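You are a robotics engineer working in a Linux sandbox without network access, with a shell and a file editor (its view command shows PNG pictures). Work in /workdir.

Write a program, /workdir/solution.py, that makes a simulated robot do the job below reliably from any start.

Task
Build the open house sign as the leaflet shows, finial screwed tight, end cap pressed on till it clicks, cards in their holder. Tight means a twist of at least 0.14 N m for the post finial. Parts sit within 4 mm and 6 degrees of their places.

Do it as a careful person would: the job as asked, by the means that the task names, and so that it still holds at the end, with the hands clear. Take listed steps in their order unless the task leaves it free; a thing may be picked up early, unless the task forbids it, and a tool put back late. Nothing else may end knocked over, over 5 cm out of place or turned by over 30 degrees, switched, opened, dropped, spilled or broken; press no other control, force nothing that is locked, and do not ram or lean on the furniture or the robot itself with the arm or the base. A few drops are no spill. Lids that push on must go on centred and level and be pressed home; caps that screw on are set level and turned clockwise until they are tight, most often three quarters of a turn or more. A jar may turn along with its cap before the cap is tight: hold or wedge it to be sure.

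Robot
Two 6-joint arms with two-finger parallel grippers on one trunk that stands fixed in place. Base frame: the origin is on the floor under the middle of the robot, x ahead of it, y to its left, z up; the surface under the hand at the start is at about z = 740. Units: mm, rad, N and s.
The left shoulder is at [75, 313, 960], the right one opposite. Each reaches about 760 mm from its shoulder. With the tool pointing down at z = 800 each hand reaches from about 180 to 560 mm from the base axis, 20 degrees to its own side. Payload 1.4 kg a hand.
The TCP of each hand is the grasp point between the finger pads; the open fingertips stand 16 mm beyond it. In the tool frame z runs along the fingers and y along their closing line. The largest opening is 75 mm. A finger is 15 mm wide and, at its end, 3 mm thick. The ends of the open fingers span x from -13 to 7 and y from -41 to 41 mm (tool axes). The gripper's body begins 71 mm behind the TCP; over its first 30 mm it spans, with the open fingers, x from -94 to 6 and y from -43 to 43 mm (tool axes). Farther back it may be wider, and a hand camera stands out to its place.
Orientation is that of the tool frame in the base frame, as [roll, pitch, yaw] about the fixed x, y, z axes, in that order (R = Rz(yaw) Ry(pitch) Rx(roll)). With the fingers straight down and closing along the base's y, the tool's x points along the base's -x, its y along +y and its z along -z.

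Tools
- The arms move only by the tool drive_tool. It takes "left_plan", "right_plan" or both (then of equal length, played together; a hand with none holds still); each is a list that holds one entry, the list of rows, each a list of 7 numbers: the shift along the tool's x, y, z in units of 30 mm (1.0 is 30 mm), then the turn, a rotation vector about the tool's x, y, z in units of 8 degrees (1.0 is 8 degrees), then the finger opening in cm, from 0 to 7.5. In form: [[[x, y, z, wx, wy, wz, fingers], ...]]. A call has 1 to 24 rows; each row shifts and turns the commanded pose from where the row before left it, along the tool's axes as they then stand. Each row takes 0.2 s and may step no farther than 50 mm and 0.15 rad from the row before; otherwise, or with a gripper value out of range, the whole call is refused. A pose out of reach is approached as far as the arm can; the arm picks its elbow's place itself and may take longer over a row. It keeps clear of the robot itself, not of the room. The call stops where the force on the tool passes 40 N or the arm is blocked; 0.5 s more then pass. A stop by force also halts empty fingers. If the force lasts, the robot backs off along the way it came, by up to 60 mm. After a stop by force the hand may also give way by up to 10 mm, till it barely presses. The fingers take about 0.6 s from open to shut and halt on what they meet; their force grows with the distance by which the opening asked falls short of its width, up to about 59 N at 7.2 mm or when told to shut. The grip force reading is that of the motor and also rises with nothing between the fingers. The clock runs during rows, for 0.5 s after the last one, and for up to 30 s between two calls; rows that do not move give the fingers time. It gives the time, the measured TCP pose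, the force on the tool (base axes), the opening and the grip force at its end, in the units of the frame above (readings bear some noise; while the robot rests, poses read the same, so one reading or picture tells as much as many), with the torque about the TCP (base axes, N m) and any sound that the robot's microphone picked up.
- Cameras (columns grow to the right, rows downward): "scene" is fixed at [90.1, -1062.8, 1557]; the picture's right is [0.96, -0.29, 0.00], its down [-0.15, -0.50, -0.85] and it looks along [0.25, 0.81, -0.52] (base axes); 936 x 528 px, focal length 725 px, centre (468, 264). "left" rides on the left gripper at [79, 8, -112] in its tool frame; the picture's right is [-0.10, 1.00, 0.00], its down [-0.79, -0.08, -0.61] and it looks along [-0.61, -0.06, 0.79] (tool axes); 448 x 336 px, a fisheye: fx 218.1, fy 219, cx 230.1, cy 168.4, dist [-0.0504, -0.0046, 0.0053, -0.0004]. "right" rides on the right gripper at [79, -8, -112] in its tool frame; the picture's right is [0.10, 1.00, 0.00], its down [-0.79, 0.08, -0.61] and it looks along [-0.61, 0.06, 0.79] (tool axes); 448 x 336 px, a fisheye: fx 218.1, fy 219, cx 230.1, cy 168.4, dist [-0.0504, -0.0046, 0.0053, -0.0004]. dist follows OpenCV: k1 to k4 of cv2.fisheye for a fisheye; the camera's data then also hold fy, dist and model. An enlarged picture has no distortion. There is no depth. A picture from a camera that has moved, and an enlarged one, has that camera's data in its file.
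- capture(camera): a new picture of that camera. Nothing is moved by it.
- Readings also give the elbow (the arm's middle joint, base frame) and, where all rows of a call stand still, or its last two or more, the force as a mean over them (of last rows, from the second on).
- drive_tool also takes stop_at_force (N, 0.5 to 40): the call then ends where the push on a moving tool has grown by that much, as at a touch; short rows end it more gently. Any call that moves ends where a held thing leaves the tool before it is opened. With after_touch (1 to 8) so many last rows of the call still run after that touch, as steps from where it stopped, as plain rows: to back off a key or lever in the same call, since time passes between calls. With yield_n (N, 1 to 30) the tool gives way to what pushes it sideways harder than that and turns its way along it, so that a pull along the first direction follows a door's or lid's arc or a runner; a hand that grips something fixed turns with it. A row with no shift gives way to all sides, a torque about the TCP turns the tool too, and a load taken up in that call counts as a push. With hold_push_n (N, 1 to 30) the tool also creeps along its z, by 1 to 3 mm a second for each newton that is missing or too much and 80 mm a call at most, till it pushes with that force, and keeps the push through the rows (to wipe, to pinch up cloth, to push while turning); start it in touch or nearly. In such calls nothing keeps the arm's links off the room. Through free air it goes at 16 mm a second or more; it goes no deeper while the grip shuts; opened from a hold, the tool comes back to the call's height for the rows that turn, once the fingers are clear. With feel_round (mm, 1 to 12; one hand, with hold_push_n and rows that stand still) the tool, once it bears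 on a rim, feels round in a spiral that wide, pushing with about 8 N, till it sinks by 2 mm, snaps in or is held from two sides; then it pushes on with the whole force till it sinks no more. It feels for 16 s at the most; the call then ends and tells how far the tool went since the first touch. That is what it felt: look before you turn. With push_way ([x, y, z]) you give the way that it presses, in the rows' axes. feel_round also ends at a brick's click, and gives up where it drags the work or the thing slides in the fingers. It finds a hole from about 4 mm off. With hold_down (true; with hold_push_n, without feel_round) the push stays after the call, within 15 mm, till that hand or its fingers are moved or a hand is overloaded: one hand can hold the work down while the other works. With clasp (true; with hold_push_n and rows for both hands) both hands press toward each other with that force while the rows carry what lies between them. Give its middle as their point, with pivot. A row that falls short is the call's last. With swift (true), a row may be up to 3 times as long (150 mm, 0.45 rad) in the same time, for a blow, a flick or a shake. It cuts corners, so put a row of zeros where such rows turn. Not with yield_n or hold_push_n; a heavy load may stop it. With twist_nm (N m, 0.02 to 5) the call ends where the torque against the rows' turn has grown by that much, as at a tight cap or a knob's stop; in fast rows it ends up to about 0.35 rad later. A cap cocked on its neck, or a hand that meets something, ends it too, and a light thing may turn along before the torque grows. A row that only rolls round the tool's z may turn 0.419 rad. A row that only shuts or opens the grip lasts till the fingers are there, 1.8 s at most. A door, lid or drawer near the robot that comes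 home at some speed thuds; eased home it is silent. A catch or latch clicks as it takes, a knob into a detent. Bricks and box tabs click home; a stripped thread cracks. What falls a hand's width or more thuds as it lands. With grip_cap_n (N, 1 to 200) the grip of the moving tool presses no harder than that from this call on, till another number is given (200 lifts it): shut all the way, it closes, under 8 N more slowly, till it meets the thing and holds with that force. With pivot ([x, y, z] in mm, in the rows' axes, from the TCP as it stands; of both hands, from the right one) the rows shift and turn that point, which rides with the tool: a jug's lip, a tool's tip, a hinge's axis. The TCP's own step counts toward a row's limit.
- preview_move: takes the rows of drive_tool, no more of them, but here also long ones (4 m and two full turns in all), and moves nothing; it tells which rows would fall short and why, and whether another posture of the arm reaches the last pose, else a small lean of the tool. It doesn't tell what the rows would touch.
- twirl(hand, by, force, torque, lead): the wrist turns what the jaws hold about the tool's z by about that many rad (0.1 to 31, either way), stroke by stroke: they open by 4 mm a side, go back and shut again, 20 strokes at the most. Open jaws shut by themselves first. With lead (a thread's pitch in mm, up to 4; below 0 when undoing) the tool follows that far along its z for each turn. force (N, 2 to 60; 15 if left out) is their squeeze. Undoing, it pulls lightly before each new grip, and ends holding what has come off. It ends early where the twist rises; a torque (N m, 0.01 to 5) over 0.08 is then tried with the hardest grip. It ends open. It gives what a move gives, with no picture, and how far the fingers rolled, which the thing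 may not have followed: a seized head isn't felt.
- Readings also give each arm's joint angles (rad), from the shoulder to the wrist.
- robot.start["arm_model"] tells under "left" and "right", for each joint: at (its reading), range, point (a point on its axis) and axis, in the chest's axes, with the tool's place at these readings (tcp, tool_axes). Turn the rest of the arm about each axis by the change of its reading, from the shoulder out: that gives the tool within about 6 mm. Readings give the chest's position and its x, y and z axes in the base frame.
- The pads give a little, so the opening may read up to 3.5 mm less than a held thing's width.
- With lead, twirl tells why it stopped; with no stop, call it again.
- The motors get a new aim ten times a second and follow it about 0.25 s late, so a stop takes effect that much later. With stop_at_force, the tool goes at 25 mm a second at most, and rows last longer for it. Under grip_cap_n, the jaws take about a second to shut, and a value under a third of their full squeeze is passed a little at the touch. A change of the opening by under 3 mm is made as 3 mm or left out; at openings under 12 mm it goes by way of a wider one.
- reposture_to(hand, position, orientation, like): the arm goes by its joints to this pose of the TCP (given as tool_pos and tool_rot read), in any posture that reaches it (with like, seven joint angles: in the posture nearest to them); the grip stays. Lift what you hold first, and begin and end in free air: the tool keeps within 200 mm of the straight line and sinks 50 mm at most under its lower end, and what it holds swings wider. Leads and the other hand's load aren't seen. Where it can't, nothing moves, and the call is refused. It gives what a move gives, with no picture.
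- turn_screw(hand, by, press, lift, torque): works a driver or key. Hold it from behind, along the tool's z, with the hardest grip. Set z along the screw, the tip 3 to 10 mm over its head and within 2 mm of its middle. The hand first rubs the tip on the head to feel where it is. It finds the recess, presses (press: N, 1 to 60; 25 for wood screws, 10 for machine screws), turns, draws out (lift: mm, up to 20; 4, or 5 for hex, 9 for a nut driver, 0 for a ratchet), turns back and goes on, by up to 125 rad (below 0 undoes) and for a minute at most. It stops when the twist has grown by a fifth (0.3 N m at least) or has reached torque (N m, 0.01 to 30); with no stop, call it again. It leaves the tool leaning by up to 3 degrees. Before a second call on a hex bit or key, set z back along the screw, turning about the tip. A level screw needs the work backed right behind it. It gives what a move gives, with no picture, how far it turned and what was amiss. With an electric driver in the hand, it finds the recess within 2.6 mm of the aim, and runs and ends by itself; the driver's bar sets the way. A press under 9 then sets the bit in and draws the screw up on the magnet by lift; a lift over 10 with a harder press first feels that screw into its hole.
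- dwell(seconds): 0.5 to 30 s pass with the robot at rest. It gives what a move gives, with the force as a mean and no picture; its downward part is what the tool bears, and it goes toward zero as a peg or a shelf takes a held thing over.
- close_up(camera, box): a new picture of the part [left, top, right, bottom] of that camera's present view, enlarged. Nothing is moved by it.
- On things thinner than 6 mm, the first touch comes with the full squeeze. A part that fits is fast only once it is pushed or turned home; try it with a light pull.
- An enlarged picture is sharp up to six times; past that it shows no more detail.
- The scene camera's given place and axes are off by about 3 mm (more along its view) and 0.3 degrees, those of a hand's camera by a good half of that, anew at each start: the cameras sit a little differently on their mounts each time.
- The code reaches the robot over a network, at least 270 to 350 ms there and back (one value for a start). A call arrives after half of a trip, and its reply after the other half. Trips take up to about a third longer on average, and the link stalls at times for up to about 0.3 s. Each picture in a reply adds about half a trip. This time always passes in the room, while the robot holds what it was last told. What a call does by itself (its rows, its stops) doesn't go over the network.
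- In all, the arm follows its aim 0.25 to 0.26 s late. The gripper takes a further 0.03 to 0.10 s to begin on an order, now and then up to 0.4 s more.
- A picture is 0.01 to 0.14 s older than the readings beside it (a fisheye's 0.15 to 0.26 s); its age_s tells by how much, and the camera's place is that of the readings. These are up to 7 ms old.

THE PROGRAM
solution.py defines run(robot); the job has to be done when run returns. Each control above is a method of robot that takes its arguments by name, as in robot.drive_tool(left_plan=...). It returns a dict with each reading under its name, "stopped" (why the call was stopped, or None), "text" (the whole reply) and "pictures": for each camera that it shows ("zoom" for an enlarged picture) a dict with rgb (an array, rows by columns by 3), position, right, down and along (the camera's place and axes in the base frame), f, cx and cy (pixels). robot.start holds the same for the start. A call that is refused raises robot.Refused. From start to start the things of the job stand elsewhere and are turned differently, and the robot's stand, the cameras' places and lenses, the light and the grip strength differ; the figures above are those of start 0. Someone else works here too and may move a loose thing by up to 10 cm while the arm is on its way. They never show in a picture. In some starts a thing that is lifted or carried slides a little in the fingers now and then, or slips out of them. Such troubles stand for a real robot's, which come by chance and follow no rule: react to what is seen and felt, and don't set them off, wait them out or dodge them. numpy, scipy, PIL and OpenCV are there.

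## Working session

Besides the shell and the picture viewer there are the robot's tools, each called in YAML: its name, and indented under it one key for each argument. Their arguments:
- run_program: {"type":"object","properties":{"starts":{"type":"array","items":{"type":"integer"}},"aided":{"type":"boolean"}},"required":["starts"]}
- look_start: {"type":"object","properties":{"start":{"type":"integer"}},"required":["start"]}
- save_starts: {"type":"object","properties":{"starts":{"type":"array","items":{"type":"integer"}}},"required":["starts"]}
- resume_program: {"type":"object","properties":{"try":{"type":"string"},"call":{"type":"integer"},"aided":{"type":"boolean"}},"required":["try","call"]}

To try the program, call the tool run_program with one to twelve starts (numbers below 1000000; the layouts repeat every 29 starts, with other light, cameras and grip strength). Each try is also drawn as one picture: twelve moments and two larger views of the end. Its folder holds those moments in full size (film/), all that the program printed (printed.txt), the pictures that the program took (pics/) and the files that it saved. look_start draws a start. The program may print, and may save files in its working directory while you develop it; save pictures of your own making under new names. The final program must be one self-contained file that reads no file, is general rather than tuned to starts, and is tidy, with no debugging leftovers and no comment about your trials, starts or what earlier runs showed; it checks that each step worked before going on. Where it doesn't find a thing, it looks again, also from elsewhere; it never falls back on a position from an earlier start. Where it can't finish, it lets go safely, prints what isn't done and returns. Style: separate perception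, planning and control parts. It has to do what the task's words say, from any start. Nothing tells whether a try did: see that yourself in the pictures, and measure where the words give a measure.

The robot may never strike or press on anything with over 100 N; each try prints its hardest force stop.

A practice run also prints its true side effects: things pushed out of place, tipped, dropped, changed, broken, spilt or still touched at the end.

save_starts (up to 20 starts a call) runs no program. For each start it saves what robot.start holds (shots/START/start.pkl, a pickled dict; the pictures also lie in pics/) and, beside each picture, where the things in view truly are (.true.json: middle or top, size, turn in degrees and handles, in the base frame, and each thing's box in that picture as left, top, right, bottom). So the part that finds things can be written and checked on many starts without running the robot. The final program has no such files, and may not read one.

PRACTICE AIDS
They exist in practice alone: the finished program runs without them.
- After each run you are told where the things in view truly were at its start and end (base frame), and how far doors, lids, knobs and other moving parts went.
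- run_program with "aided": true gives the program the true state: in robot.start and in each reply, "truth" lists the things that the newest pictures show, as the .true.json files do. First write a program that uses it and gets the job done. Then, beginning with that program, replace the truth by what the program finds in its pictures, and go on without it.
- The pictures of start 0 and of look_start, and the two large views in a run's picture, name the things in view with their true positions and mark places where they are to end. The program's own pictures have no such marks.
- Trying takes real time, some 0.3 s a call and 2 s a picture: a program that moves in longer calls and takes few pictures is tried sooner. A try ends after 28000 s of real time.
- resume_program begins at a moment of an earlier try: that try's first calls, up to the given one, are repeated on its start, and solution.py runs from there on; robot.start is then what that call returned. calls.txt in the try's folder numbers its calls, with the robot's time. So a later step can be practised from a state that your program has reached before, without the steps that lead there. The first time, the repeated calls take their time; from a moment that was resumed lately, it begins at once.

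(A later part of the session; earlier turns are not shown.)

```bash
cd /workdir && cat src/00_head.py src/15_parts.py src/20_kin.py
```

```text
"""Builds the open house sign: post, arm, peg, panel, end cap, rider, finial, holder, cards.

The file has five parts: geometry, models, perception, planning and control, followed by the
steps of the job. Lengths are in mm, angles in rad, forces in N; poses are 4 x 4 matrices.
"""
import contextlib
import copy
import functools
import itertools
from dataclasses import dataclass, replace

import cv2
import numpy as np
from scipy import ndimage
from scipy.sparse.csgraph import dijkstra
from scipy.spatial import ConvexHull
from scipy.spatial.transform import Rotation

# ======================================================================================
# Geometry
# ======================================================================================

X, Y, Z = np.eye(3)
DEG = np.pi / 180


def unit(v):
    v = np.asarray(v, float)
    return v / np.maximum(np.linalg.norm(v, axis=-1, keepdims=True), 1e-12)


def norm(v):
    return np.linalg.norm(v, axis=-1)


def dot(a, b):
    return (a * b).sum(-1)


def rot(vector):
    return Rotation.from_rotvec(np.array(vector, float)).as_matrix()


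def rotvec(matrix):
    return Rotation.from_matrix(matrix).as_rotvec()


def pose(position=(0, 0, 0), axes=np.eye(3)):
    position, axes = np.asarray(position, float), np.asarray(axes, float)
    out = np.zeros(np.broadcast_shapes(position.shape[:-1], axes.shape[:-2]) + (4, 4))
    out[..., :3, :3], out[..., :3, 3], out[..., 3, 3] = axes, position, 1
    return out


def inv(frame):
    axes = np.swapaxes(frame[..., :3, :3], -1, -2)
    return pose(-(axes @ frame[..., :3, 3:])[..., 0], axes)


def apply(frame, points):
    """Points given in a frame, in the axes in which that frame is given."""
    points = np.asarray(points, float)
    if frame.ndim == 2:
        return points @ frame[:3, :3].T + frame[:3, 3]
    return points @ np.swapaxes(frame[..., :3, :3], -1, -2) + frame[..., None, :3, 3]


def shifted(frame, step):
    return pose(step) @ frame


def turned(frame, vector, about=None):
    """The frame turned by a rotation vector about a point (its own origin by default)."""
    about = frame[:3, 3] if about is None else np.asarray(about, float)
    return pose(about, rot(vector)) @ pose(-about) @ frame


def nudged(frame, twist):
    return shifted(turned(frame, twist[3:]), twist[:3])


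def difference(goal, frame):
    """The twist by which nudged() takes the frame to the goal."""
    return np.r_[goal[:3, 3] - frame[:3, 3], rotvec(goal[:3, :3] @ frame[:3, :3].T)]


def between(start, end, share):
    return nudged(start, share * difference(end, start))


def swing(a, b):
    """The shortest rotation vector that takes direction a to direction b."""
    normal = np.cross(a, b)
    return unit(normal) * np.arctan2(norm(normal), np.dot(a, b))


def wrap(angle):
    return (angle + np.pi) % (2 * np.pi) - np.pi


def screw(twist):
    """The small motion of a frame for a twist given in its own axes."""
    twist = np.asarray(twist, float)
    return pose(twist[..., :3], rot(twist[..., 3:]))


def unscrew(frame):
    return np.r_[frame[:3, 3], rotvec(frame[:3, :3])]


def adjoint(frame):
    """Takes a twist in a frame's own axes to the axes in which that frame is given."""
    out = np.kron(np.eye(2), frame[:3, :3])
    out[:3, 3:] = np.cross(frame[:3, 3], frame[:3, :3].T).T
    return out


def spread(mm, degrees):
    """A covariance of twists from standard deviations (one for all axes, or one for each)."""
    return np.diag(np.r_[np.ones(3) * mm, np.ones(3) * degrees * DEG] ** 2)


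def in_own_axes(frame, covariance):
    back = np.kron(np.eye(2), frame[:3, :3].T)
    return back @ covariance @ back.T


# ======================================================================================
# Models: the parts of the sign
# ======================================================================================
# A part's frame is as in the finished sign: x along the sign's arm, z up.

TABLE_TOP = 740.0
UPRIGHT, ON_SIDE, ON_END, INVERTED = np.eye(3), rot(X * np.pi / 2), rot(-Y * np.pi / 2), rot(X * np.pi)


@dataclass
class Part:
    """A part's looks, where it may be pinched, and how it joins its host."""

    shape: Shape
    paint: int                 # the colour by which it is found
    symmetry: int              # turns about z that leave it the same
    rests: tuple = (UPRIGHT,)  # ways to stand or lie, the usual one first
    pinches: tuple = ()        # (middle, closing line, width, cost)
    host: str = None
    seat: np.ndarray = None    # its pose in the host's frame
    way: np.ndarray = None     # the way in, in the host's frame
    travel: float = 0.0        # from the first touch to the seat
    noses: tuple = ((0, 0, 0),)  # the points of the part that enter, one after the other
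    corner: tuple = None       # from the nose to a corner, if it is to enter corner first
    hollow: bool = False       # the nose goes round its host, not into it
    steady: tuple = (0,)       # the costs of setting it down in the first of these ways
    bite: float = 4.0          # this deep in a mouth, it is surely in
    spare: float = 0.0         # it may be let go this far short of the seat
    lift: float = 0.0          # on its way in it rides this far above the seat
    yaws: tuple = (0, 360)     # the range of degrees by which it may be turned in its usual rest
    footing: float = 0.0       # it stands only in the rack, this far above the table

    @property
    def round(self):
        return self.symmetry > 2

    @property
    def turns(self):
        return pose(axes=rot(np.arange(self.symmetry)[:, None] * Z * 2 * np.pi / self.symmetry))


def make_parts():
    base = Shape().block((-130, -65, 0), (130, 65, 22), BROWN, 3, [((-109.7, -52.7, 17), (-10.3, -25.3, 22))])
    base.block((-108, 2, 18), (-62, 48, 56), WHITE, 3, [((-99.3, 10.7, 18), (-70.7, 39.3, 56))])
    base.sticker((5, -49, 22.5), (115, -31, 22.5), LABEL, Z)
    rack = Shape().block((-80, -65, 0), (80, 65, 18), TAN, 1, [((-70.4, -53.2, 4), (21.3, -38.3, 18))])
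    rack.hole((57.5, -30, 18), Z, 4.5)
    leaflet = Shape().wedge([(x, y, z) for x in (-210, 210) for y, z in ((-97, 1), (-95, 0), (50, 265), (52, 264))], WHITE)
    leaflet.solid(np.array([(side * x, y, z) for side in (-1, 1) for x, y, z in ((208, -94, 0), (190, 45, 240), (190, 96, 0))], float), ANY)
    post = Shape().block((-14, -14, 0), (14, 14, 200), WHITE, 1.5, [((-14, -8.25, 150.2), (14, 8.25, 172.5))])
    post.rod(pose(), [(2.9, 200), (2.9, 210), (2, 211)], BRASS)
    arm = Shape().block((-56, -8, -28), (186, 8, 0), WHITE, 1, [((43, -2.85, -8), (130, 2.85, 0)),
                                                               ((-56, -8, -28), (0, 8, -22))])
    arm.hole((-37.5, 0, 0), Z, 4.1).rod(pose((186, 0, -14), ON_END.T), [(5, 0), (5, 8.6), (3.6, 10)], BRASS)
    arm.line(np.array([-56.0, -8, -22]), np.array([-56.0, 8, -22]), -X, -Z, 1)
    for side in (-Y, Y):
        arm.line(8 * side + (-56, 0, -22), 8 * side + (0, 0, -22), side, -Z, 1)
    arm.edges = arm.edges[arm.distance(arm.edges[:, :3]) < 0.5]
    peg = Shape().rod(pose(), [(2.7, 0), (3.85, 1.3), (3.85, 26)], BRASS).rod(pose(), [(8, 26), (8, 38), (6, 40)], BRASS)
    panel = Shape().block((-65, -2.5, 0), (65, 2.5, 79), TEAL, 0.5)
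    for x in (-52, 52):
        panel.block((x - 5, -12.3, 85.7), (x + 5, 12.3, 122.7), BRASS, 1, [((x - 5, -9.15, 88.8), (x + 5, 9.15, 119.7))])
        panel.solid(corners((x - 4, -2.5, 79), (x + 4, 2.5, 85.7)), BRASS)
    cap = Shape().rod(pose(), [(15, 0), (15, 11.5)], BLACK).dome((0, 0, 11.5), (15, 15, 7.5), BLACK)
    cap.edges = cap.edges[cap.edges[:, 2] < 1]
    rider = Shape().block((-42, -2.5, 0), (42, 2.5, 32), RED, 1)
    finial = Shape().rod(pose(), [(16, 0), (16, 11)], WHITE, 0.3).dome((0, 0, 27), (15, 15, 15), WHITE)
    finial.hole((0, 0, 0), -Z, 3.3)
    holder = Shape().block((-49, -13, 0), (49, 13, 28), TAN, 1, [((-45.5, -7.5, 4), (45.5, 7.5, 28))])
    cards = Shape().block((-44.5, -6.5, 0), (44.5, 6.5, 51), WHITE, 1)
    return {
        "base": Part(base, BROWN, 1),
        "rack": Part(rack, TAN, 1),
        "leaflet": Part(leaflet, ANY, 1, yaws=(-150, -30)),
        "post": Part(post, WHITE, 2, (ON_END, ON_SIDE),
                     [((0, 0, z), line, 28, abs(z - 90) / 20) for z in (25, 80, 100, 120, 140, 185) for line in (X, Y)]
                     + [((0, 0, 160), Y, 28, 3.5)],
                     "base", pose((-85, 25, 12)), -Z, 44, corner=(14, 14, 0)),
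        "arm": Part(arm, WHITE, 1, (UPRIGHT, ON_SIDE, ON_SIDE.T, INVERTED),
                    [((x, 0, -14), line, width, abs(x - 55) / 30) for x in (20, 45, 70, 95, 120, 145, 170)
                     for line, width in ((Y, 16), (Z, 28))],
                    "post", pose((14, 0, 172.3)), -X, 56, [(-56, 0, -11)], (0, 8, 11)),
        "peg": Part(peg, BRASS, 24, (UPRIGHT, rot(X * 81 * DEG), INVERTED),
                    [((0, 0, 33), Y, 16, 0), ((0, 0, 8), Y, 7.7, 1)],
                    "arm", pose((-37.5, 0, -26)), -Z, 26, steady=(5, 0), spare=10),
        "panel": Part(panel, TEAL, 1, (UPRIGHT, rot(X * 83.5 * DEG), rot(-X * 83.5 * DEG)),
                      [((x, 0, z), Y, width, cost) for x in (-52, 52)
                       for z, width, cost in ((106, 24.6, 0), (68, 5, 0.6), (40, 5, 1.5), (15, 5, 2.5))]
                      + [((x, y, 104.2), Z, 37, 12) for x in (-52, 52) for y in (-11.5, 11.5)]
                      + [((x, 0, 106), X, 10, 0.5) for x in (-52, 52)] + [((0, 0, 67), Y, 5, 0)],
                      "arm", pose((86.5, 0, -119.7)), -X, 156.5, [(-57, 0, 104.2), (47, 0, 104.2)], (0, 8, 14), True,
                      steady=(), lift=1.4, yaws=(-180, 0), footing=4),
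        "cap": Part(cap, BLACK, 24, (UPRIGHT, ON_SIDE, INVERTED), [((0, 0, 8), Y, 30, 0), ((0, 0, 10), Y, 30, 0.2)],
                    "arm", pose((186, 0, -14), ON_END.T), -X, 10, bite=-1),
        "rider": Part(rider, RED, 1, (UPRIGHT, ON_SIDE, ON_SIDE.T),
                      [((x, 0, 22), Y, 5, abs(x) / 60) for x in (-32, -16, 0, 16, 32)]
                      + [((x, y, 16), Z, 32, 2) for x in (-25, 25) for y in (-4, 4)],
                      "arm", pose((86.5, 0, -8)), -Z, 8, corner=(42, 2.5, 0), steady=(), yaws=(-180, 0), footing=8),
        "finial": Part(finial, WHITE, 24, (rot(X * 93 * DEG), UPRIGHT), [((0, 0, 9), Y, 32, 0), ((0, 0, 28), Y, 30, 2)],
                       "post", pose((0, 0, 200)), -Z, 11, steady=(1, 0), bite=-1),
        "holder": Part(holder, TAN, 2, (UPRIGHT, ON_SIDE, INVERTED),
                       [((x, 0, 16), Y, 26, abs(x) / 60) for x in (-36, -18, 0, 18, 36)]
                       + [((x, 0, 14), Z, 28, 1) for x in (-36, 0, 36)],
                       "base", pose((-60, -39, 17)), -Z, 5, corner=(49, 13, 0), bite=2.5),
        "cards": Part(cards, WHITE, 2, (UPRIGHT, ON_SIDE),
                      [((x, 0, 38), Y, 13, abs(x) / 60) for x in (-32, -16, 0, 16, 32)],
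                      "holder", pose((0, 0, 4)), -Z, 24, corner=(44.5, 6.5, 0)),
    }


PARTS = make_parts()
RACK_SLOTS = {"panel": pose((0, 41.5, 4)), "rider": pose((-26, 0, 8))}
TABLE = (Shape().solid(corners((-400, -1500, 0), (1500, 1500, TABLE_TOP)), GREEN), pose())


def resting(name, rest):
    """The pose of a part that rests on the table with its middle over the origin."""
    shape = PARTS[name].shape
    floor = TABLE_TOP + PARTS[name].footing * (rest is UPRIGHT)
    return pose((floor - ((shape.vertices - shape.middle) @ rest[2]).min()) * Z, rest) @ pose(-shape.middle)


# ======================================================================================
# Models: the robot
# ======================================================================================

SIDES = ("left", "right")
OTHER = dict(zip(SIDES, SIDES[::-1]))
WIDEST = 75.0
FINGERTIP = 16.0


def boxes(*ends):
    shape = Shape()
    for low, high in ends:
        shape.solid(corners(low, high), ANY)
    return shape


def make_finger(side):
    """A finger of the shut gripper, in the tool's frame."""
    def cut(z, x_low, x_high, y_low, y_high):
        return [(x, side * y, z) for x in (x_low, x_high) for y in (y_low, y_high)]

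    cuts = [cut(FINGERTIP, -5, 6, 0, 3), cut(-8, -28, 6.5, 0, 6.5), cut(-44, -70, 7, 0, 20), cut(-55, -96, 7, 0, 25),
            cut(-74, -96, 8, 0, 26)]
    finger = Shape()
    for near, far in zip(cuts, cuts[1:]):
        finger.solid(np.array(near + far, float), BLACK)
    return finger


FINGERS = {side: make_finger(side) for side in (-1, 1)}
PALM = boxes(((-94, -48, -92), (11, 48, -68)), ((-74, -30, -200), (-14, 30, -90)))
CAMERA_BOOM = boxes(((-14, -12, -135), (80, 12, -118)), ((76, -21, -138), (104, 21, -106)))
LIMBS = {
    1: boxes(((-42, -45, -60), (42, 45, 305))),
    2: boxes(((-40, -45, -40), (60, 45, 90)), ((40, -35, 28), (278, 35, 92))),
    3: boxes(((-32, -42, -32), (45, 42, 70)), ((36, -42, -25), (112, 42, 100))),
}
STAND = (boxes(((-140, -490, 835), (130, 490, 900)), ((-110, -55, 0), (60, 55, 1500)), ((-110, -90, 1500), (220, 90, 1900))),
         pose())


def axis_turns(axis, angles):
    i, j = (axis + 1) % 3, (axis + 2) % 3
    out = np.zeros(np.shape(angles) + (3, 3))
    out[..., axis, axis] = 1
    out[..., i, i] = out[..., j, j] = np.cos(angles)
    out[..., j, i] = np.sin(angles)
    out[..., i, j] = -out[..., j, i]
    return out


def hand_bodies(tool, gap, boom=True):
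    fingers = [(finger, tool @ pose(side * gap / 2 * Y)) for side, finger in FINGERS.items()]
    return fingers + [(PALM, tool)] + [(CAMERA_BOOM, tool)] * boom


class Kinematics:
    """One arm. Its six angles are zero with the upper arm upright and the tool pointing ahead.

    flaws says how the arm differs from its drawing: the offsets of the six joints, the twist of
    its foot, and how far joints 2 to 5 sag for each N m. With no flaws it is the arm as read.
    """

    AXES = (2, 1, 1, 1, 2, 0)
    LINKS = np.array([[0, 0, 0], [20, 0, 0], [0, 0, 264], [245, 0, 60], [74, 0, 0], [0, 0, 0]], float)
    TOOL = pose((166.3, 0, -44), rot(Y * np.pi / 2))
    WEIGHTS = ((1, 14.4, (0, 0, 132)), (2, 9.6, (122, 0, 54)), (3, 4.6, (58, 0, 54)), (4, 3.9, (0, 0, 0)),
               (5, 5.4, (75, 0, 0)))
    STIFFNESS = np.array([400, 400, 400, 17, 17, 17]) * 1000  # N mm for each rad
    READ_ZERO = np.array([0, 0, np.pi / 2, 0, np.pi / 2, 0])
    READ_INDEX = [0, 1, 3, 4, 5, 6]
    LEAST_FOLD = 0.2

    def __init__(self, side, start):
        model = start["arm_model"][side]
        mirror = -1 if side == "left" else 1
        self.origin = np.array(start["chest position"]) + np.array(model["point"][0]) * (1, 1, 0)
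        self.signs = np.array([mirror, 1, 1, 1, -mirror, mirror])
        ends = self.angles(np.transpose(model["range"]))
        self.low, self.high = ends.min(0), ends.max(0)
        self.straight = -np.arctan2(self.LINKS[3, 0], self.LINKS[3, 2])
        self.low[2] = self.straight + self.LEAST_FOLD
        self.flaws = np.zeros(16)

    def angles(self, readings):
        return (np.array(readings)[..., self.READ_INDEX] - self.READ_ZERO) * self.signs

    def foot(self):
        return pose(self.origin) @ screw(self.flaws[6:12])

    def chain(self, angles):
        frame, out = self.foot(), []
        for j, axis in enumerate(self.AXES):
            frame = frame @ pose(self.LINKS[j], axis_turns(axis, angles[..., j]))
            out.append(frame)
        return out + [frame @ self.TOOL]

    def loads(self, q):
        """The torques (N m) that the arm's weight puts on its joints."""
        frames, torques = self.chain(q), np.zeros(q.shape)
        for link, weight, at in self.WEIGHTS:
            centre = (frames[link] @ pose(at))[..., :3, 3]
            for j in range(1, min(link, 4) + 1):
                lever, axis = centre - frames[j][..., :3, 3], frames[j][..., :3, self.AXES[j]]
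                torques[..., j] += weight / 1000 * (lever[..., 0] * axis[..., 1] - lever[..., 1] * axis[..., 0])
        return torques

    def play(self, q):
        """How far the joints truly are from their readings."""
        return self.flaws[:6] + self.loads(q) * np.r_[0, self.flaws[12:], 0] if self.flaws.any() else 0.0

    def frames(self, q):
        """The frames of the six links and of the tool."""
        q = np.asarray(q, float)
        return self.chain(q + self.play(q))

    def tool(self, q):
        return self.frames(q)[-1]

    def bodies(self, q, gap, boom=True):
        frames = self.frames(q)
        return [(shape, frames[link]) for link, shape in LIMBS.items()] + hand_bodies(frames[-1], gap, boom)

    def jacobian(self, q, point=None):
        """The tool's twist (shift of a point or the TCP, then turn) for a unit turn of each joint."""
        frames = self.frames(q)
        point = frames[-1][..., :3, 3] if point is None else point
        return np.stack([np.concatenate([np.cross(f[..., :3, a], point - f[..., :3, 3]), f[..., :3, a]], -1)
                         for f, a in zip(frames, self.AXES)], -1)

    def compliance(self, q, point):
        """How far a point that moves with the tool gives way for each newton."""
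        levers = self.jacobian(q, point)[..., :3, :]
        return levers / self.STIFFNESS @ np.swapaxes(levers, -1, -2)

    def solve(self, tool):
        """Joint angles for tool poses, and the room left to the nearest limit (below 0: out of reach)."""
        wrist = inv(self.foot()) @ tool @ inv(self.TOOL)
        at = wrist[..., :3, 3]
        yaw = np.arctan2(at[..., 1], at[..., 0])
        axes = axis_turns(2, -yaw) @ wrist[..., :3, :3]
        pitch = np.arctan2(-axes[..., 2, 0], axes[..., 0, 0])
        bend = np.arcsin(np.clip(axes[..., 1, 0], -1, 1))
        roll = np.arctan2(-axes[..., 1, 2], axes[..., 1, 1])
        out = np.hypot(at[..., 0], at[..., 1]) - self.LINKS[1, 0] - self.LINKS[4, 0] * np.cos(pitch)
        up = at[..., 2] + self.LINKS[4, 0] * np.sin(pitch)
        upper, fore = self.LINKS[2, 2], norm(self.LINKS[3])
        cosine = (out ** 2 + up ** 2 - upper ** 2 - fore ** 2) / (2 * upper * fore)
        fold = np.arccos(np.clip(cosine, -1, 1))
        shoulder = np.arctan2(out, up) - np.arctan2(fore * np.sin(fold), upper + fore * np.cos(fold))
        elbow = fold + self.straight
        angles = np.stack([yaw, shoulder, elbow, wrap(pitch - shoulder - elbow), bend, roll], -1)
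        q = angles - self.play(angles - self.play(angles))
        room = np.minimum(q - self.low, self.high - q).min(-1)
        return q, np.minimum(room, np.where(cosine < 1, np.inf, 1 - self.LEAST_FOLD - cosine))
```

```bash
cd /workdir && cat src/50_space.py src/52_path.py src/55_grasp.py
```

```text
# ======================================================================================
# Planning: free space
# ======================================================================================

AMPLE = 25.0  # clearances are not measured beyond this


def make_hand_skin():
    """Points on the hand, how each moves with the opening, and how far each is from the fingertips."""
    def from_tip(points):
        return norm(points - FINGERTIP * Z)

    skins = [(shape.skin(lambda p: min(3 + 0.17 * from_tip(p), 13 if p[2] > -72 else 40)), side)
             for side, shape in [*FINGERS.items(), (0, PALM), (0, CAMERA_BOOM)]]
    points = np.vstack([skin for skin, _ in skins])
    return points, np.vstack([np.tile(side * Y / 2, (len(skin), 1)) for skin, side in skins]), from_tip(points)


HAND_SKIN, HAND_SLIDE, HAND_LEVERS = make_hand_skin()
LIMB_SKINS = {link: shape.skin(lambda p: 55) for link, shape in LIMBS.items()}
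LIMB_SKINS[1] = LIMB_SKINS[1][LIMB_SKINS[1][:, 2] > 150]


@functools.cache
def part_skin(name):
    return PARTS[name].shape.skin(lambda p: 12)


class Space:
    """Things to keep clear of, as (shape, pose). Clearances are given for whole stacks of poses."""

    def __init__(self, things):
        self.things = [(shape, inv(frame).astype(np.float32)) for shape, frame in things]

    def clearance(self, frames, skin, margins=0.0):
        least, margins = np.full(len(frames), AMPLE), np.broadcast_to(margins, len(skin))
        middle = (skin.min(0) + skin.max(0)) / 2
        radius = (norm(skin - middle) + margins).max()
        frames, skin = frames.astype(np.float32), skin.astype(np.float32)
        for shape, back in self.things:
            local = back @ frames
            outside = np.abs(apply(local, [middle])[:, 0] - shape.middle) - (shape.high - shape.middle)
            near = np.flatnonzero((norm(np.maximum(outside, 0)) < radius + least) & (least > -AMPLE))
            if len(near):
                points = local[near, :3, :3] @ skin.T + local[near, :3, 3:]
                outside = np.maximum(points - shape.high[:, None], shape.low[:, None] - points).max(1)
                which, point = np.nonzero(outside - margins < least[near, None])
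                if len(which):
                    np.minimum.at(least, near[which], shape.distance(points[which, :, point]) - margins[point])
        return least

    def of_hand(self, tools, gap, sway=0.04):
        """The clearance of a hand that may be turned by an angle about its fingertips."""
        return self.clearance(tools, HAND_SKIN + gap * HAND_SLIDE, sway * HAND_LEVERS)

    def of_limbs(self, frames):
        return np.min([self.clearance(frames[link], skin, 8.0) for link, skin in LIMB_SKINS.items()], 0)

    def of_arm(self, arm, q, gap, load=None):
        """The clearance of a whole arm, also from itself; a load is (part, pose in the tool's frame)."""
        frames = arm.frames(q)
        found, outermost = [self.of_limbs(frames), self.of_hand(frames[-1], gap)], HAND_SKIN[HAND_SKIN[:, 0] > 60]
        if load:
            carried = apply(load[1], part_skin(load[0]))
            found, outermost = found + [self.clearance(frames[-1], carried)], np.vstack([outermost, carried])
        found += [Space([(LIMBS[k], pose())]).clearance(inv(frames[k]) @ frames[-1], outermost) for k in (1, 2)]
        return np.min(found, 0)


# ======================================================================================
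# Planning: paths and viewpoints
# ======================================================================================

MIRRORS = {"left": np.ones(6), "right": np.array([-1, 1, 1, 1, -1, -1])}
PARKED = {side: mirror * (0.35, -0.35, -0.1, 1.35, 0, 0) for side, mirror in MIRRORS.items()}
LOOKOUTS = {side: mirror * [(-0.15, 0.6, -0.35, 1.5, 0.55, 1.65), (-1.0, 0.55, -0.4, 1.2, 0.55, 1.9),
                            (-0.7, -0.05, 0.2, 1.35, 0.2, -0.6)] for side, mirror in MIRRORS.items()}
JOINT_LEVERS = np.array([450, 450, 380, 250, 190, 110])  # about how far the hand goes for a radian of each joint
CLUTTER = Space([(TABLE[0], pose(70 * Z))])              # loose things may have been moved anywhere below this


def joint_line(start, end, step):
    return np.linspace(start, end, int(norm((end - start) * JOINT_LEVERS) / step) + 2)


def find_path(arm, space, gap, load, start, goal):
    """Joint waypoints that keep well clear of everything, except close to both ends; None if there are none."""
    def clearances(q):
        return np.stack([each.of_arm(arm, q, gap, load) for each in (space, CLUTTER)], 1)

    ends = np.array([start, goal])
    end_clearances, end_places = clearances(ends) - (1.0, 6.0), arm.tool(ends)[:, :3, 3]

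    def free(q):
        away = norm(arm.tool(q)[:, None, :3, 3] - end_places)
        needed = np.minimum((end_clearances + away[..., None] * (0.1, 0.2)).min(1), (14, 0))
        return (clearances(q) >= needed).all(1)

    if free(joint_line(start, goal, 8)).all():
        return [goal]
    random = np.random.default_rng(0)
    for count in (120, 400):
        shares = np.clip(random.uniform(-0.4, 1.4, (count, 1)), 0, 1)
        scales = random.choice((0.08, 0.2, 0.5), (count, 1))
        nodes = start + shares * (goal - start) + scales * random.normal((0, -0.9, -0.4, 0, 0, 0), 0.7, (count, 6))
        nodes = np.clip(nodes, arm.low + 0.05, arm.high - 0.05)
        nodes = np.vstack([ends, nodes[free(nodes)]])
        lengths, sound = norm((nodes[:, None] - nodes) * JOINT_LEVERS) + 20, set()
        for _ in range(count):
            before = dijkstra(lengths, indices=1, return_predecessors=True)[1]
            if before[0] < 0:
                break
            chain = [0]
            while chain[-1] != 1:
                chain.append(before[chain[-1]])
            for a, b in zip(chain, chain[1:]):
                if (a, b) not in sound and not all(free(joint_line(nodes[a], nodes[b], step)).all() for step in (50, 8)):
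                    lengths[[a, b], :] *= 1.1
                    lengths[:, [a, b]] *= 1.1
                    lengths[a, b] = lengths[b, a] = np.inf
                    break
                sound.add((a, b))
            else:
                return list(nodes[chain[1:]])
    return None


def gazes(mount, eyes, targets, rolls):
    """Tool poses that put a hand's camera at eyes and show targets in the half of its picture free of fingers."""
    ahead = unit(np.asarray(targets, float) - eyes)
    sideways = unit(np.cross(ahead, -X - Z))
    axes = np.stack([np.cross(sideways, ahead), sideways, ahead], -1) @ axis_turns(2, rolls) @ rot(Y * 14 * DEG)
    return pose(eyes, axes) @ pose(-mount[:3, 3])


def viewpoints(belief, side, spots, hiding, keep_off, liking, reach=(170, 330)):
    """Joint angles, best first, from which a hand's camera sees spots.

    hiding may hide the spots, keep_off must not be touched, liking rates unit directions toward the camera.
    """
    arm, random, centre = belief.arms[side], np.random.default_rng(1), spots.mean(0)
    ways = unit(random.normal(size=(6000, 3)))
    distances = reach[0] + (reach[1] - reach[0]) * random.exponential(0.6, len(ways))
    eyes = centre + ways * distances[:, None]
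    q, room = arm.solve(gazes(belief.local[f"{side} camera"], eyes, centre, random.uniform(-2.2, 2.2, len(ways))))
    q, ways, distances, eyes = (values[room > 0.08] for values in (q, ways, distances, eyes))
    seen = np.mean([cast([(shape, shifted(frame, -spot)) for shape, frame in hiding], unit(eyes - spot))[0] > distances
                    for spot in spots], 0)
    merit = 4 * seen + liking(ways) - distances / 220 - norm((q - belief.q[side]) * JOINT_LEVERS) / 2500
    q = q[np.argsort(-merit)[:300]]
    return q[(Space(keep_off).of_arm(arm, q, WIDEST) >= AMPLE - 3) & (CLUTTER.of_arm(arm, q, WIDEST) > 0)]


# ======================================================================================
# Planning: grasps, and the way of a part from where it lies to its seat
# ======================================================================================

APPROACH = 40.0   # the hand comes up to a grasp, and leaves it, along its fingers from this far
LIFT = 25.0       # a part is lifted off, and set down from, this high
STANDOFF = 15.0   # a part is lined up this far before its first touch
OPEN_TO_TAKE, OPEN_TO_LEAVE = 14.0, 9.0


@dataclass
class Grasps:
    """Tool poses in a part's frame, each with the part's width between the fingers and a cost."""

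    tools: np.ndarray
    widths: np.ndarray
    costs: np.ndarray

    def __getitem__(self, which):
        which = np.atleast_1d(which)
        return Grasps(self.tools[which], self.widths[which], self.costs[which])

    def __len__(self):
        return len(self.tools)

    def repeated(self, turns):
        return Grasps((turns[:, None] @ self.tools).reshape(-1, 4, 4), np.tile(self.widths, len(turns)),
                      np.tile(self.costs, len(turns)))

    def choice(self, more_costs, count):
        """Indices of up to so many cheap and unlike grasps."""
        costs, chosen = self.costs + more_costs, []
        while len(chosen) < count and np.isfinite(costs).any():
            chosen.append(costs.argmin())
            unlike = (self.tools - self.tools[chosen[-1]]) / (0.4, 0.4, 0.4, 25)
            costs = costs + 2 * np.exp(-(unlike ** 2).sum((1, 2)))
            costs[chosen[-1]] = np.inf
        return np.array(chosen, int)


@dataclass
class Move:
    """What is to be done next with a part: 'take', 'place', 'hand over' or 'set down'."""

    kind: str
    cost: float
    part: np.ndarray = None  # the part's pose
    side: str = None         # the hand that takes it
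    grasp: Grasps = None
    gap: float = None


@functools.cache
def grasps_of(name):
    part, rows = PARTS[name], []
    space = Space([(part.shape, pose())])
    for middle, line, width, cost in part.pinches:
        across = np.cross(line, Y if line[0] else X)
        for side, depth in itertools.product((1, -1), (0, 5, 9)):
            along = rot(np.arange(0, 360, 10)[:, None] * DEG * line) @ across
            axes = np.stack(np.broadcast_arrays(np.cross(side * line, along), side * line, along), -1)
            tools = pose(middle - depth * along, axes)
            rows += [(tool, width, cost + (depth / 8) ** 2)
                     for tool in tools[space.of_hand(tools, width + OPEN_TO_TAKE) > 0]]
    return Grasps(*map(np.array, zip(*rows)))


def reach_cost(room):
    return np.where(room > 0, 6 * np.exp(-np.abs(room) / 0.1), np.inf)


def sweep_costs(arm, space, widths, stations, slack=0.0):
    """The costs of passing stations, each (array of tool poses, opening beyond the width); inf if barred."""
    shape = stations[0][0].shape[:-2]
    widths = np.broadcast_to(widths, shape).ravel()
    alive, room, clear, last = np.arange(len(widths)), np.inf, AMPLE, None
    for tools, extra in stations:
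        tools = tools.reshape(-1, 4, 4)[alive]
        q, room_here = arm.solve(tools)
        room = np.minimum(room, room_here) * (1 if last is None else np.abs(q - last).max(1) < 1.2)
        clear = np.where(room > 0, clear, -1.0)
        for width in np.unique(widths[alive]):
            which = (clear > 0) & (widths[alive] == width)
            clear[which] = np.minimum(clear[which], space.of_hand(tools[which], min(width + extra, WIDEST)) + slack)
        clear[clear > 0] = np.minimum(clear[clear > 0], space.of_limbs(arm.frames(q[clear > 0])) + slack)
        alive, room, last, clear = (values[clear > 0] for values in (alive, room, q, clear))
    costs = np.full(len(widths), np.inf)
    swaying = np.min([space.of_hand(tools.reshape(-1, 4, 4)[alive], 20, 0.17) for tools, _ in stations[::3]], 0)
    costs[alive] = reach_cost(room) + 4 * np.exp(-clear / 2) + 0.25 * np.maximum(-swaying, 0)
    return costs.reshape(shape)


def strain_costs(arm, tools, way):
    """Grows with the levers at which a push along a way acts on the soft wrist joints."""
    frames = arm.frames(arm.solve(tools)[0])
    levers = [dot(np.cross((tools - frames[j])[..., :3, 3], way), frames[j][..., :3, arm.AXES[j]]) for j in (3, 4, 5)]
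    return norm(np.stack(levers, -1)) / 20


def wedge_costs(arm, tools, point, way):
    """Grows with the sideways force that the arm's bending makes of a drag at a point; it may jam a sliding part."""
    force = np.linalg.inv(arm.compliance(arm.solve(tools)[0], point) + 0.15 * np.eye(3)) @ way
    return 6 * (norm(np.cross(force, way)) / (force @ way)) ** 2


def plan_brace(side, arm, poses, point, way):
    """The grasp of the post that best takes up a push."""
    grasps = grasps_of("post")
    tools = poses["post"] @ grasps.tools
    stations = [(tools @ pose(-step * Z), OPEN_TO_TAKE) for step in (0, APPROACH / 2, APPROACH)]
    costs = sweep_costs(arm, Space(surroundings(poses, "post")), grasps.widths, stations)
    costs += strain_costs(arm, tools, way) + norm(np.cross(tools[:, :3, 3] - point, way)) / 12
    k = costs.argmin()
    return Move("take", costs[k], poses["post"], side, grasps[k], grasps.widths[k] + OPEN_TO_TAKE)


def plan_stroke(name, arms, poses):
    """The grasp from which a hand can turn an upright round part farthest clockwise, and that angle."""
    grasps, step, best = grasps_of(name), 10 * DEG, (Move("take", np.inf), 0.0)
    grasps = grasps[grasps.costs < 1.5]
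    parts = poses[name] @ pose(axes=axis_turns(2, -step * np.arange(36)))
    tools = parts[:, None] @ grasps.tools
    for side, arm in arms.items():
        stations = [(tools @ pose(-back * Z), OPEN_TO_TAKE) for back in (0, APPROACH)]
        costs, q = sweep_costs(arm, Space(surroundings(poses, name)), grasps.widths, stations), arm.solve(tools)[0]
        costs[np.abs(q - np.roll(q, 1, 0)).max(-1) > 0.4] = np.inf
        for count in range(1, 16):
            costs = np.maximum(costs, np.roll(costs, -1, 0))
            total = costs + 2 * grasps.costs + 40 / count
            at, k = np.unravel_index(total.argmin(), total.shape)
            if total[at, k] < best[0].cost:
                best = Move("take", total[at, k], parts[at], side, grasps[k], grasps.widths[k] + OPEN_TO_TAKE), count * step
    return best


class Routes:
    """The ways by which the hands can bring one part to its seat, among things at given poses."""

    CHANGE_COST = 6.0
    TRIED = 40

    def __init__(self, name, arms, poses):
        self.name, self.part, self.arms, self.poses = name, PARTS[name], arms, poses
        self.space = Space(surroundings(poses, name))
        self.onward = functools.cache(self.onward)
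        self.depots = functools.cache(self.depots)

    def taking(self, side, grasps, parts, slack=0.0):
        """The costs (poses by grasps) of taking the part from, or setting it down at, given poses."""
        tools = parts[..., None, :, :] @ grasps.tools
        stations = [(tools, OPEN_TO_TAKE), (tools @ pose(-APPROACH * Z), OPEN_TO_TAKE), (shifted(tools, LIFT * Z), 0)]
        return sweep_costs(self.arms[side], self.space, grasps.widths, stations, slack)

    def takes(self, side, skewed):
        """For each grasp, the best move that takes the part from where it is.

        In a skewed grasp the fingers come a little askew, and the part turns into line as they shut.
        """
        grasps, at = grasps_of(self.name), self.poses[self.name]
        middle = apply(at, self.part.shape.middle)
        outward = np.cross(unit((middle - self.arms[side].origin) * (1, 1, 0)), Z)
        in_rack = apply(at, self.part.shape.vertices)[:, 2].min() > TABLE_TOP + 2.5
        skews = [(0, 0)]
        if skewed and (in_rack or self.part.round):
            skews += [(0, 4)] if in_rack else [(0, 8), (0, 16)]
        elif skewed:
            skews = itertools.product((0, -15, 15, -30, 30, -42, 42), (0, 8))
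        moves = [Move("take", np.inf)] * len(grasps)
        for yaw, lean in skews:
            parts = turned(turned(at, yaw * DEG * Z, middle), lean * DEG * outward, middle) @ self.part.turns
            tools = parts[:, None] @ grasps.tools
            tools[..., :3, 3] = ((at @ self.part.turns)[:, None] @ grasps.tools)[..., :3, 3]
            extra = OPEN_TO_TAKE + abs(yaw) + lean
            stations = [(tools, extra), (tools @ pose(-APPROACH * Z), extra), (shifted(tools, LIFT * Z), extra)]
            space = Space(surroundings(self.poses)) if yaw else self.space
            costs = sweep_costs(self.arms[side], space, grasps.widths, stations) + abs(yaw) / 6 + lean / 3
            for k, turn in enumerate(costs.argmin(0)):
                if costs[turn, k] < moves[k].cost:
                    moves[k] = Move("take", costs[turn, k], tools[turn, k] @ inv(grasps.tools[k]), side, grasps[k],
                                    min(grasps.widths[k] + extra, WIDEST))
        return moves

    def places(self, side, grasps, slack=0.0):
        host = self.poses[self.part.host]
        back = -host[:3, :3] @ self.part.way
        seats = host @ self.part.seat @ self.part.turns
        tools = shifted(seats, self.part.spare * back)[:, None] @ grasps.tools
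        way_in = np.linspace(self.part.travel + STANDOFF - self.part.spare, 0, 2 + int(self.part.travel / 40))
        stations = [(shifted(tools, step * back), 0) for step in way_in]
        stations += [(tools @ pose(-step * Z), OPEN_TO_LEAVE) for step in (0, APPROACH / 3, APPROACH)]
        costs = sweep_costs(self.arms[side], self.space, grasps.widths, stations, slack)
        if self.name == "cap":
            costs += strain_costs(self.arms[side], tools, back)
        if self.name == "panel":
            costs += wedge_costs(self.arms[side], tools, apply(seats[0], self.part.noses[0]), back)
        return [Move("place", costs[turn, k], seats[turn]) for k, turn in enumerate(costs.argmin(0))]

    def hand_overs(self, side, grasps, changes):
        other = OTHER[side]
        takers = self.onward(other, changes)
        takers = takers[takers.choice(0, self.TRIED)]
        random = np.random.default_rng(0)
        parts = pose(random.uniform((330, -90, 900), (440, 90, 1080), (900, 3)),
                     Rotation.random(900, random).as_matrix()) @ pose(-self.part.shape.middle)
        parts = parts[self.space.clearance(parts, part_skin(self.name)) >= AMPLE]

        def meeting_costs(hand, held):
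            tools = parts[:, None] @ held.tools
            stations = [(tools @ pose(-step * Z), 2 * OPEN_TO_TAKE) for step in (0, APPROACH)]
            return sweep_costs(self.arms[hand], self.space, held.widths, stations, -15)

        giving, taking, moves = meeting_costs(side, grasps), meeting_costs(other, takers) + takers.costs, []
        for k, tool in enumerate(grasps.tools):
            giver = Space(hand_bodies(tool, grasps.widths[k]) + hand_bodies(tool, grasps.widths[k] + OPEN_TO_TAKE)[:2])
            clear = np.full(len(takers), AMPLE)
            for width, extra in itertools.product(np.unique(takers.widths), (0, OPEN_TO_TAKE)):
                which = takers.widths == width
                clear[which] = np.minimum(clear[which], giver.of_hand(takers.tools[which], min(width + extra, WIDEST)))
            costs = giving[:, k, None] + taking + np.where(clear > 2, 6 * np.exp(-np.abs(clear) / 5), np.inf)
            moves.append(self.first_free_meeting(side, grasps[k], takers, parts, costs))
        return moves

    def first_free_meeting(self, side, grasp, takers, parts, costs):
        """The cheapest of the meetings (poses by takers) at which the two arms keep clear of each other."""
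        giver, taker = self.arms[side], self.arms[OTHER[side]]
        for at, k in zip(*np.unravel_index(np.argsort(costs, axis=None)[:6], costs.shape)):
            if np.isfinite(costs[at, k]):
                bodies = giver.bodies(giver.solve(parts[at] @ grasp.tools[0])[0], grasp.widths[0])
                q = taker.solve(parts[at] @ takers.tools[k:k + 1])[0]
                if min(Space(bodies).of_limbs(taker.frames(q))[0],
                       Space(bodies[:len(LIMBS)]).of_arm(taker, q, WIDEST)[0]) > 10:
                    return Move("hand over", costs[at, k] + self.CHANGE_COST, parts[at], OTHER[side], takers[k],
                                min(takers.widths[k] + OPEN_TO_TAKE, WIDEST))
        return Move("hand over", np.inf)

    def free_poses(self, lying):
        """Slides and turns of a pose to the roomiest spots of the table, and the room there."""
        nearest = max(260, self.poses["base"][0, 3] - 190)
        spots = np.array([(x, y, 0) for x in np.arange(nearest, nearest + 200, 25) for y in range(-300, 301, 25)])
        spots = spots[np.abs(spots[:, 1] - self.poses["base"][1, 3]) < 400]
        parts = pose(spots[:, None], rot(np.arange(0, 360, 20)[:, None] * DEG * Z)) @ lying
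        neighbours = Space(surroundings(self.poses, self.name)[1:])
        clear = neighbours.clearance(parts.reshape(-1, 4, 4), part_skin(self.name), 20.0).reshape(parts.shape[:2])
        merit, chosen = np.median(clear, 1) - 0.06 * norm(spots - (340, 0, 0)), []
        for _ in range(6):
            chosen.append(merit.argmax())
            merit[norm(spots - spots[chosen[-1]]) < 70] = -np.inf
        return parts[chosen][clear[chosen] > 0], clear[chosen][clear[chosen] > 0]

    def depots(self, changes):
        """Free poses on the table, each with the cost of getting the part from there to its seat."""
        found = []
        for rest, risk in zip(self.part.rests, self.part.steady):
            lying = resting(self.name, rest)
            parts, clear = self.free_poses(lying)
            costs = np.full(len(parts), np.inf)
            for side in SIDES:
                takers = self.onward(side, changes).repeated(self.part.turns[:1 if rest[2, 2] > 0.99 else None])
                takers = takers[Space([TABLE]).of_hand(lying @ takers.tools, 40) > 0.5]
                takers = takers[takers.choice(0, self.TRIED)]
                costs = np.minimum(costs, (self.taking(side, takers, parts) + takers.costs).min(1, initial=np.inf))
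            found.append((parts, costs + risk + 2 - 2 * clear / AMPLE))
        parts, costs = map(np.concatenate, zip(*found))
        return parts[np.isfinite(costs)], costs[np.isfinite(costs)]

    def set_downs(self, side, grasps, changes, slack=0.0, later=None):
        """Moves to a depot, from which these routes (or later ones) lead on."""
        parts, onward = (later or self).depots(changes)
        if not len(parts):
            return [Move("set down", np.inf)] * len(grasps)
        costs = self.taking(side, grasps, parts, slack) + onward[:, None] + self.CHANGE_COST
        return [Move("set down", costs[at, k], parts[at]) for k, at in enumerate(costs.argmin(0))]

    def any_set_down(self, side, grasp):
        """A move that lays the part anywhere on the table, if need be just as it is held."""
        for rest in (*self.part.rests[bool(self.part.footing):], self.poses[self.name][:3, :3]):
            parts = self.free_poses(resting(self.name, rest))[0]
            costs = self.taking(side, grasp, parts, slack=2.0)[:, 0]
            if np.isfinite(costs).any():
                return Move("set down", costs.min(), parts[costs.argmin()])
        return Move("set down", np.inf)

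    def from_hand(self, side, grasps, changes, slack=0.0):
        """For each grasp, the best next move, with at most so many changes of grasp to come."""
        options = [self.places(side, grasps, slack)]
        if changes and len(grasps) and not self.part.round:
            options.append(self.hand_overs(side, grasps, changes - 1))
        if changes and len(grasps) and self.part.steady:
            options.append(self.set_downs(side, grasps, changes - 1, slack))
        return [cheapest(moves) for moves in zip(*options)]

    def onward(self, side, changes):
        """The grasps from which a hand gets the part to its seat, with their whole costs."""
        grasps = grasps_of(self.name)
        if changes:
            grasps = grasps[grasps.choice(0, 2 * self.TRIED)]
        costs = grasps.costs + [move.cost for move in self.from_hand(side, grasps, changes)]
        return Grasps(grasps.tools, grasps.widths, costs)[np.isfinite(costs)]

    def best_take(self, sequel, skewed, count=None):
        """The best move that takes the part up; sequel gives the moves that would follow grasps."""
        grasps, moves = grasps_of(self.name), [Move("take", np.inf)]
        for side in SIDES:
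            takes = self.takes(side, skewed)
            costs = np.array([move.cost for move in takes])
            chosen = grasps.choice(costs, count) if count else np.flatnonzero(np.isfinite(costs))
            if len(chosen):
                moves += [replace(takes[k], cost=costs[k] + grasps.costs[k] + then.cost)
                          for k, then in zip(chosen, sequel(side, grasps[chosen]))]
        return cheapest(moves)

    def first_move(self):
        best = Move("take", np.inf)
        for changes, skewed, enough in ((0, False, 7), (0, True, 10), (1, False, 15), (1, True, 22), (2, True, 0)):
            take = self.best_take(functools.partial(self.from_hand, changes=changes), skewed, changes and self.TRIED)
            best = cheapest([best, take])
            if best.cost < enough:
                break
        return best

    def next_move(self, side, grasp):
        for changes in range(3):
            move = self.from_hand(side, grasp, changes, slack=2.0)[0]
            if move.cost < 8 + 14 * changes:
                break
        return move


def cheapest(moves):
    return min(moves, key=lambda move: move.cost)
```

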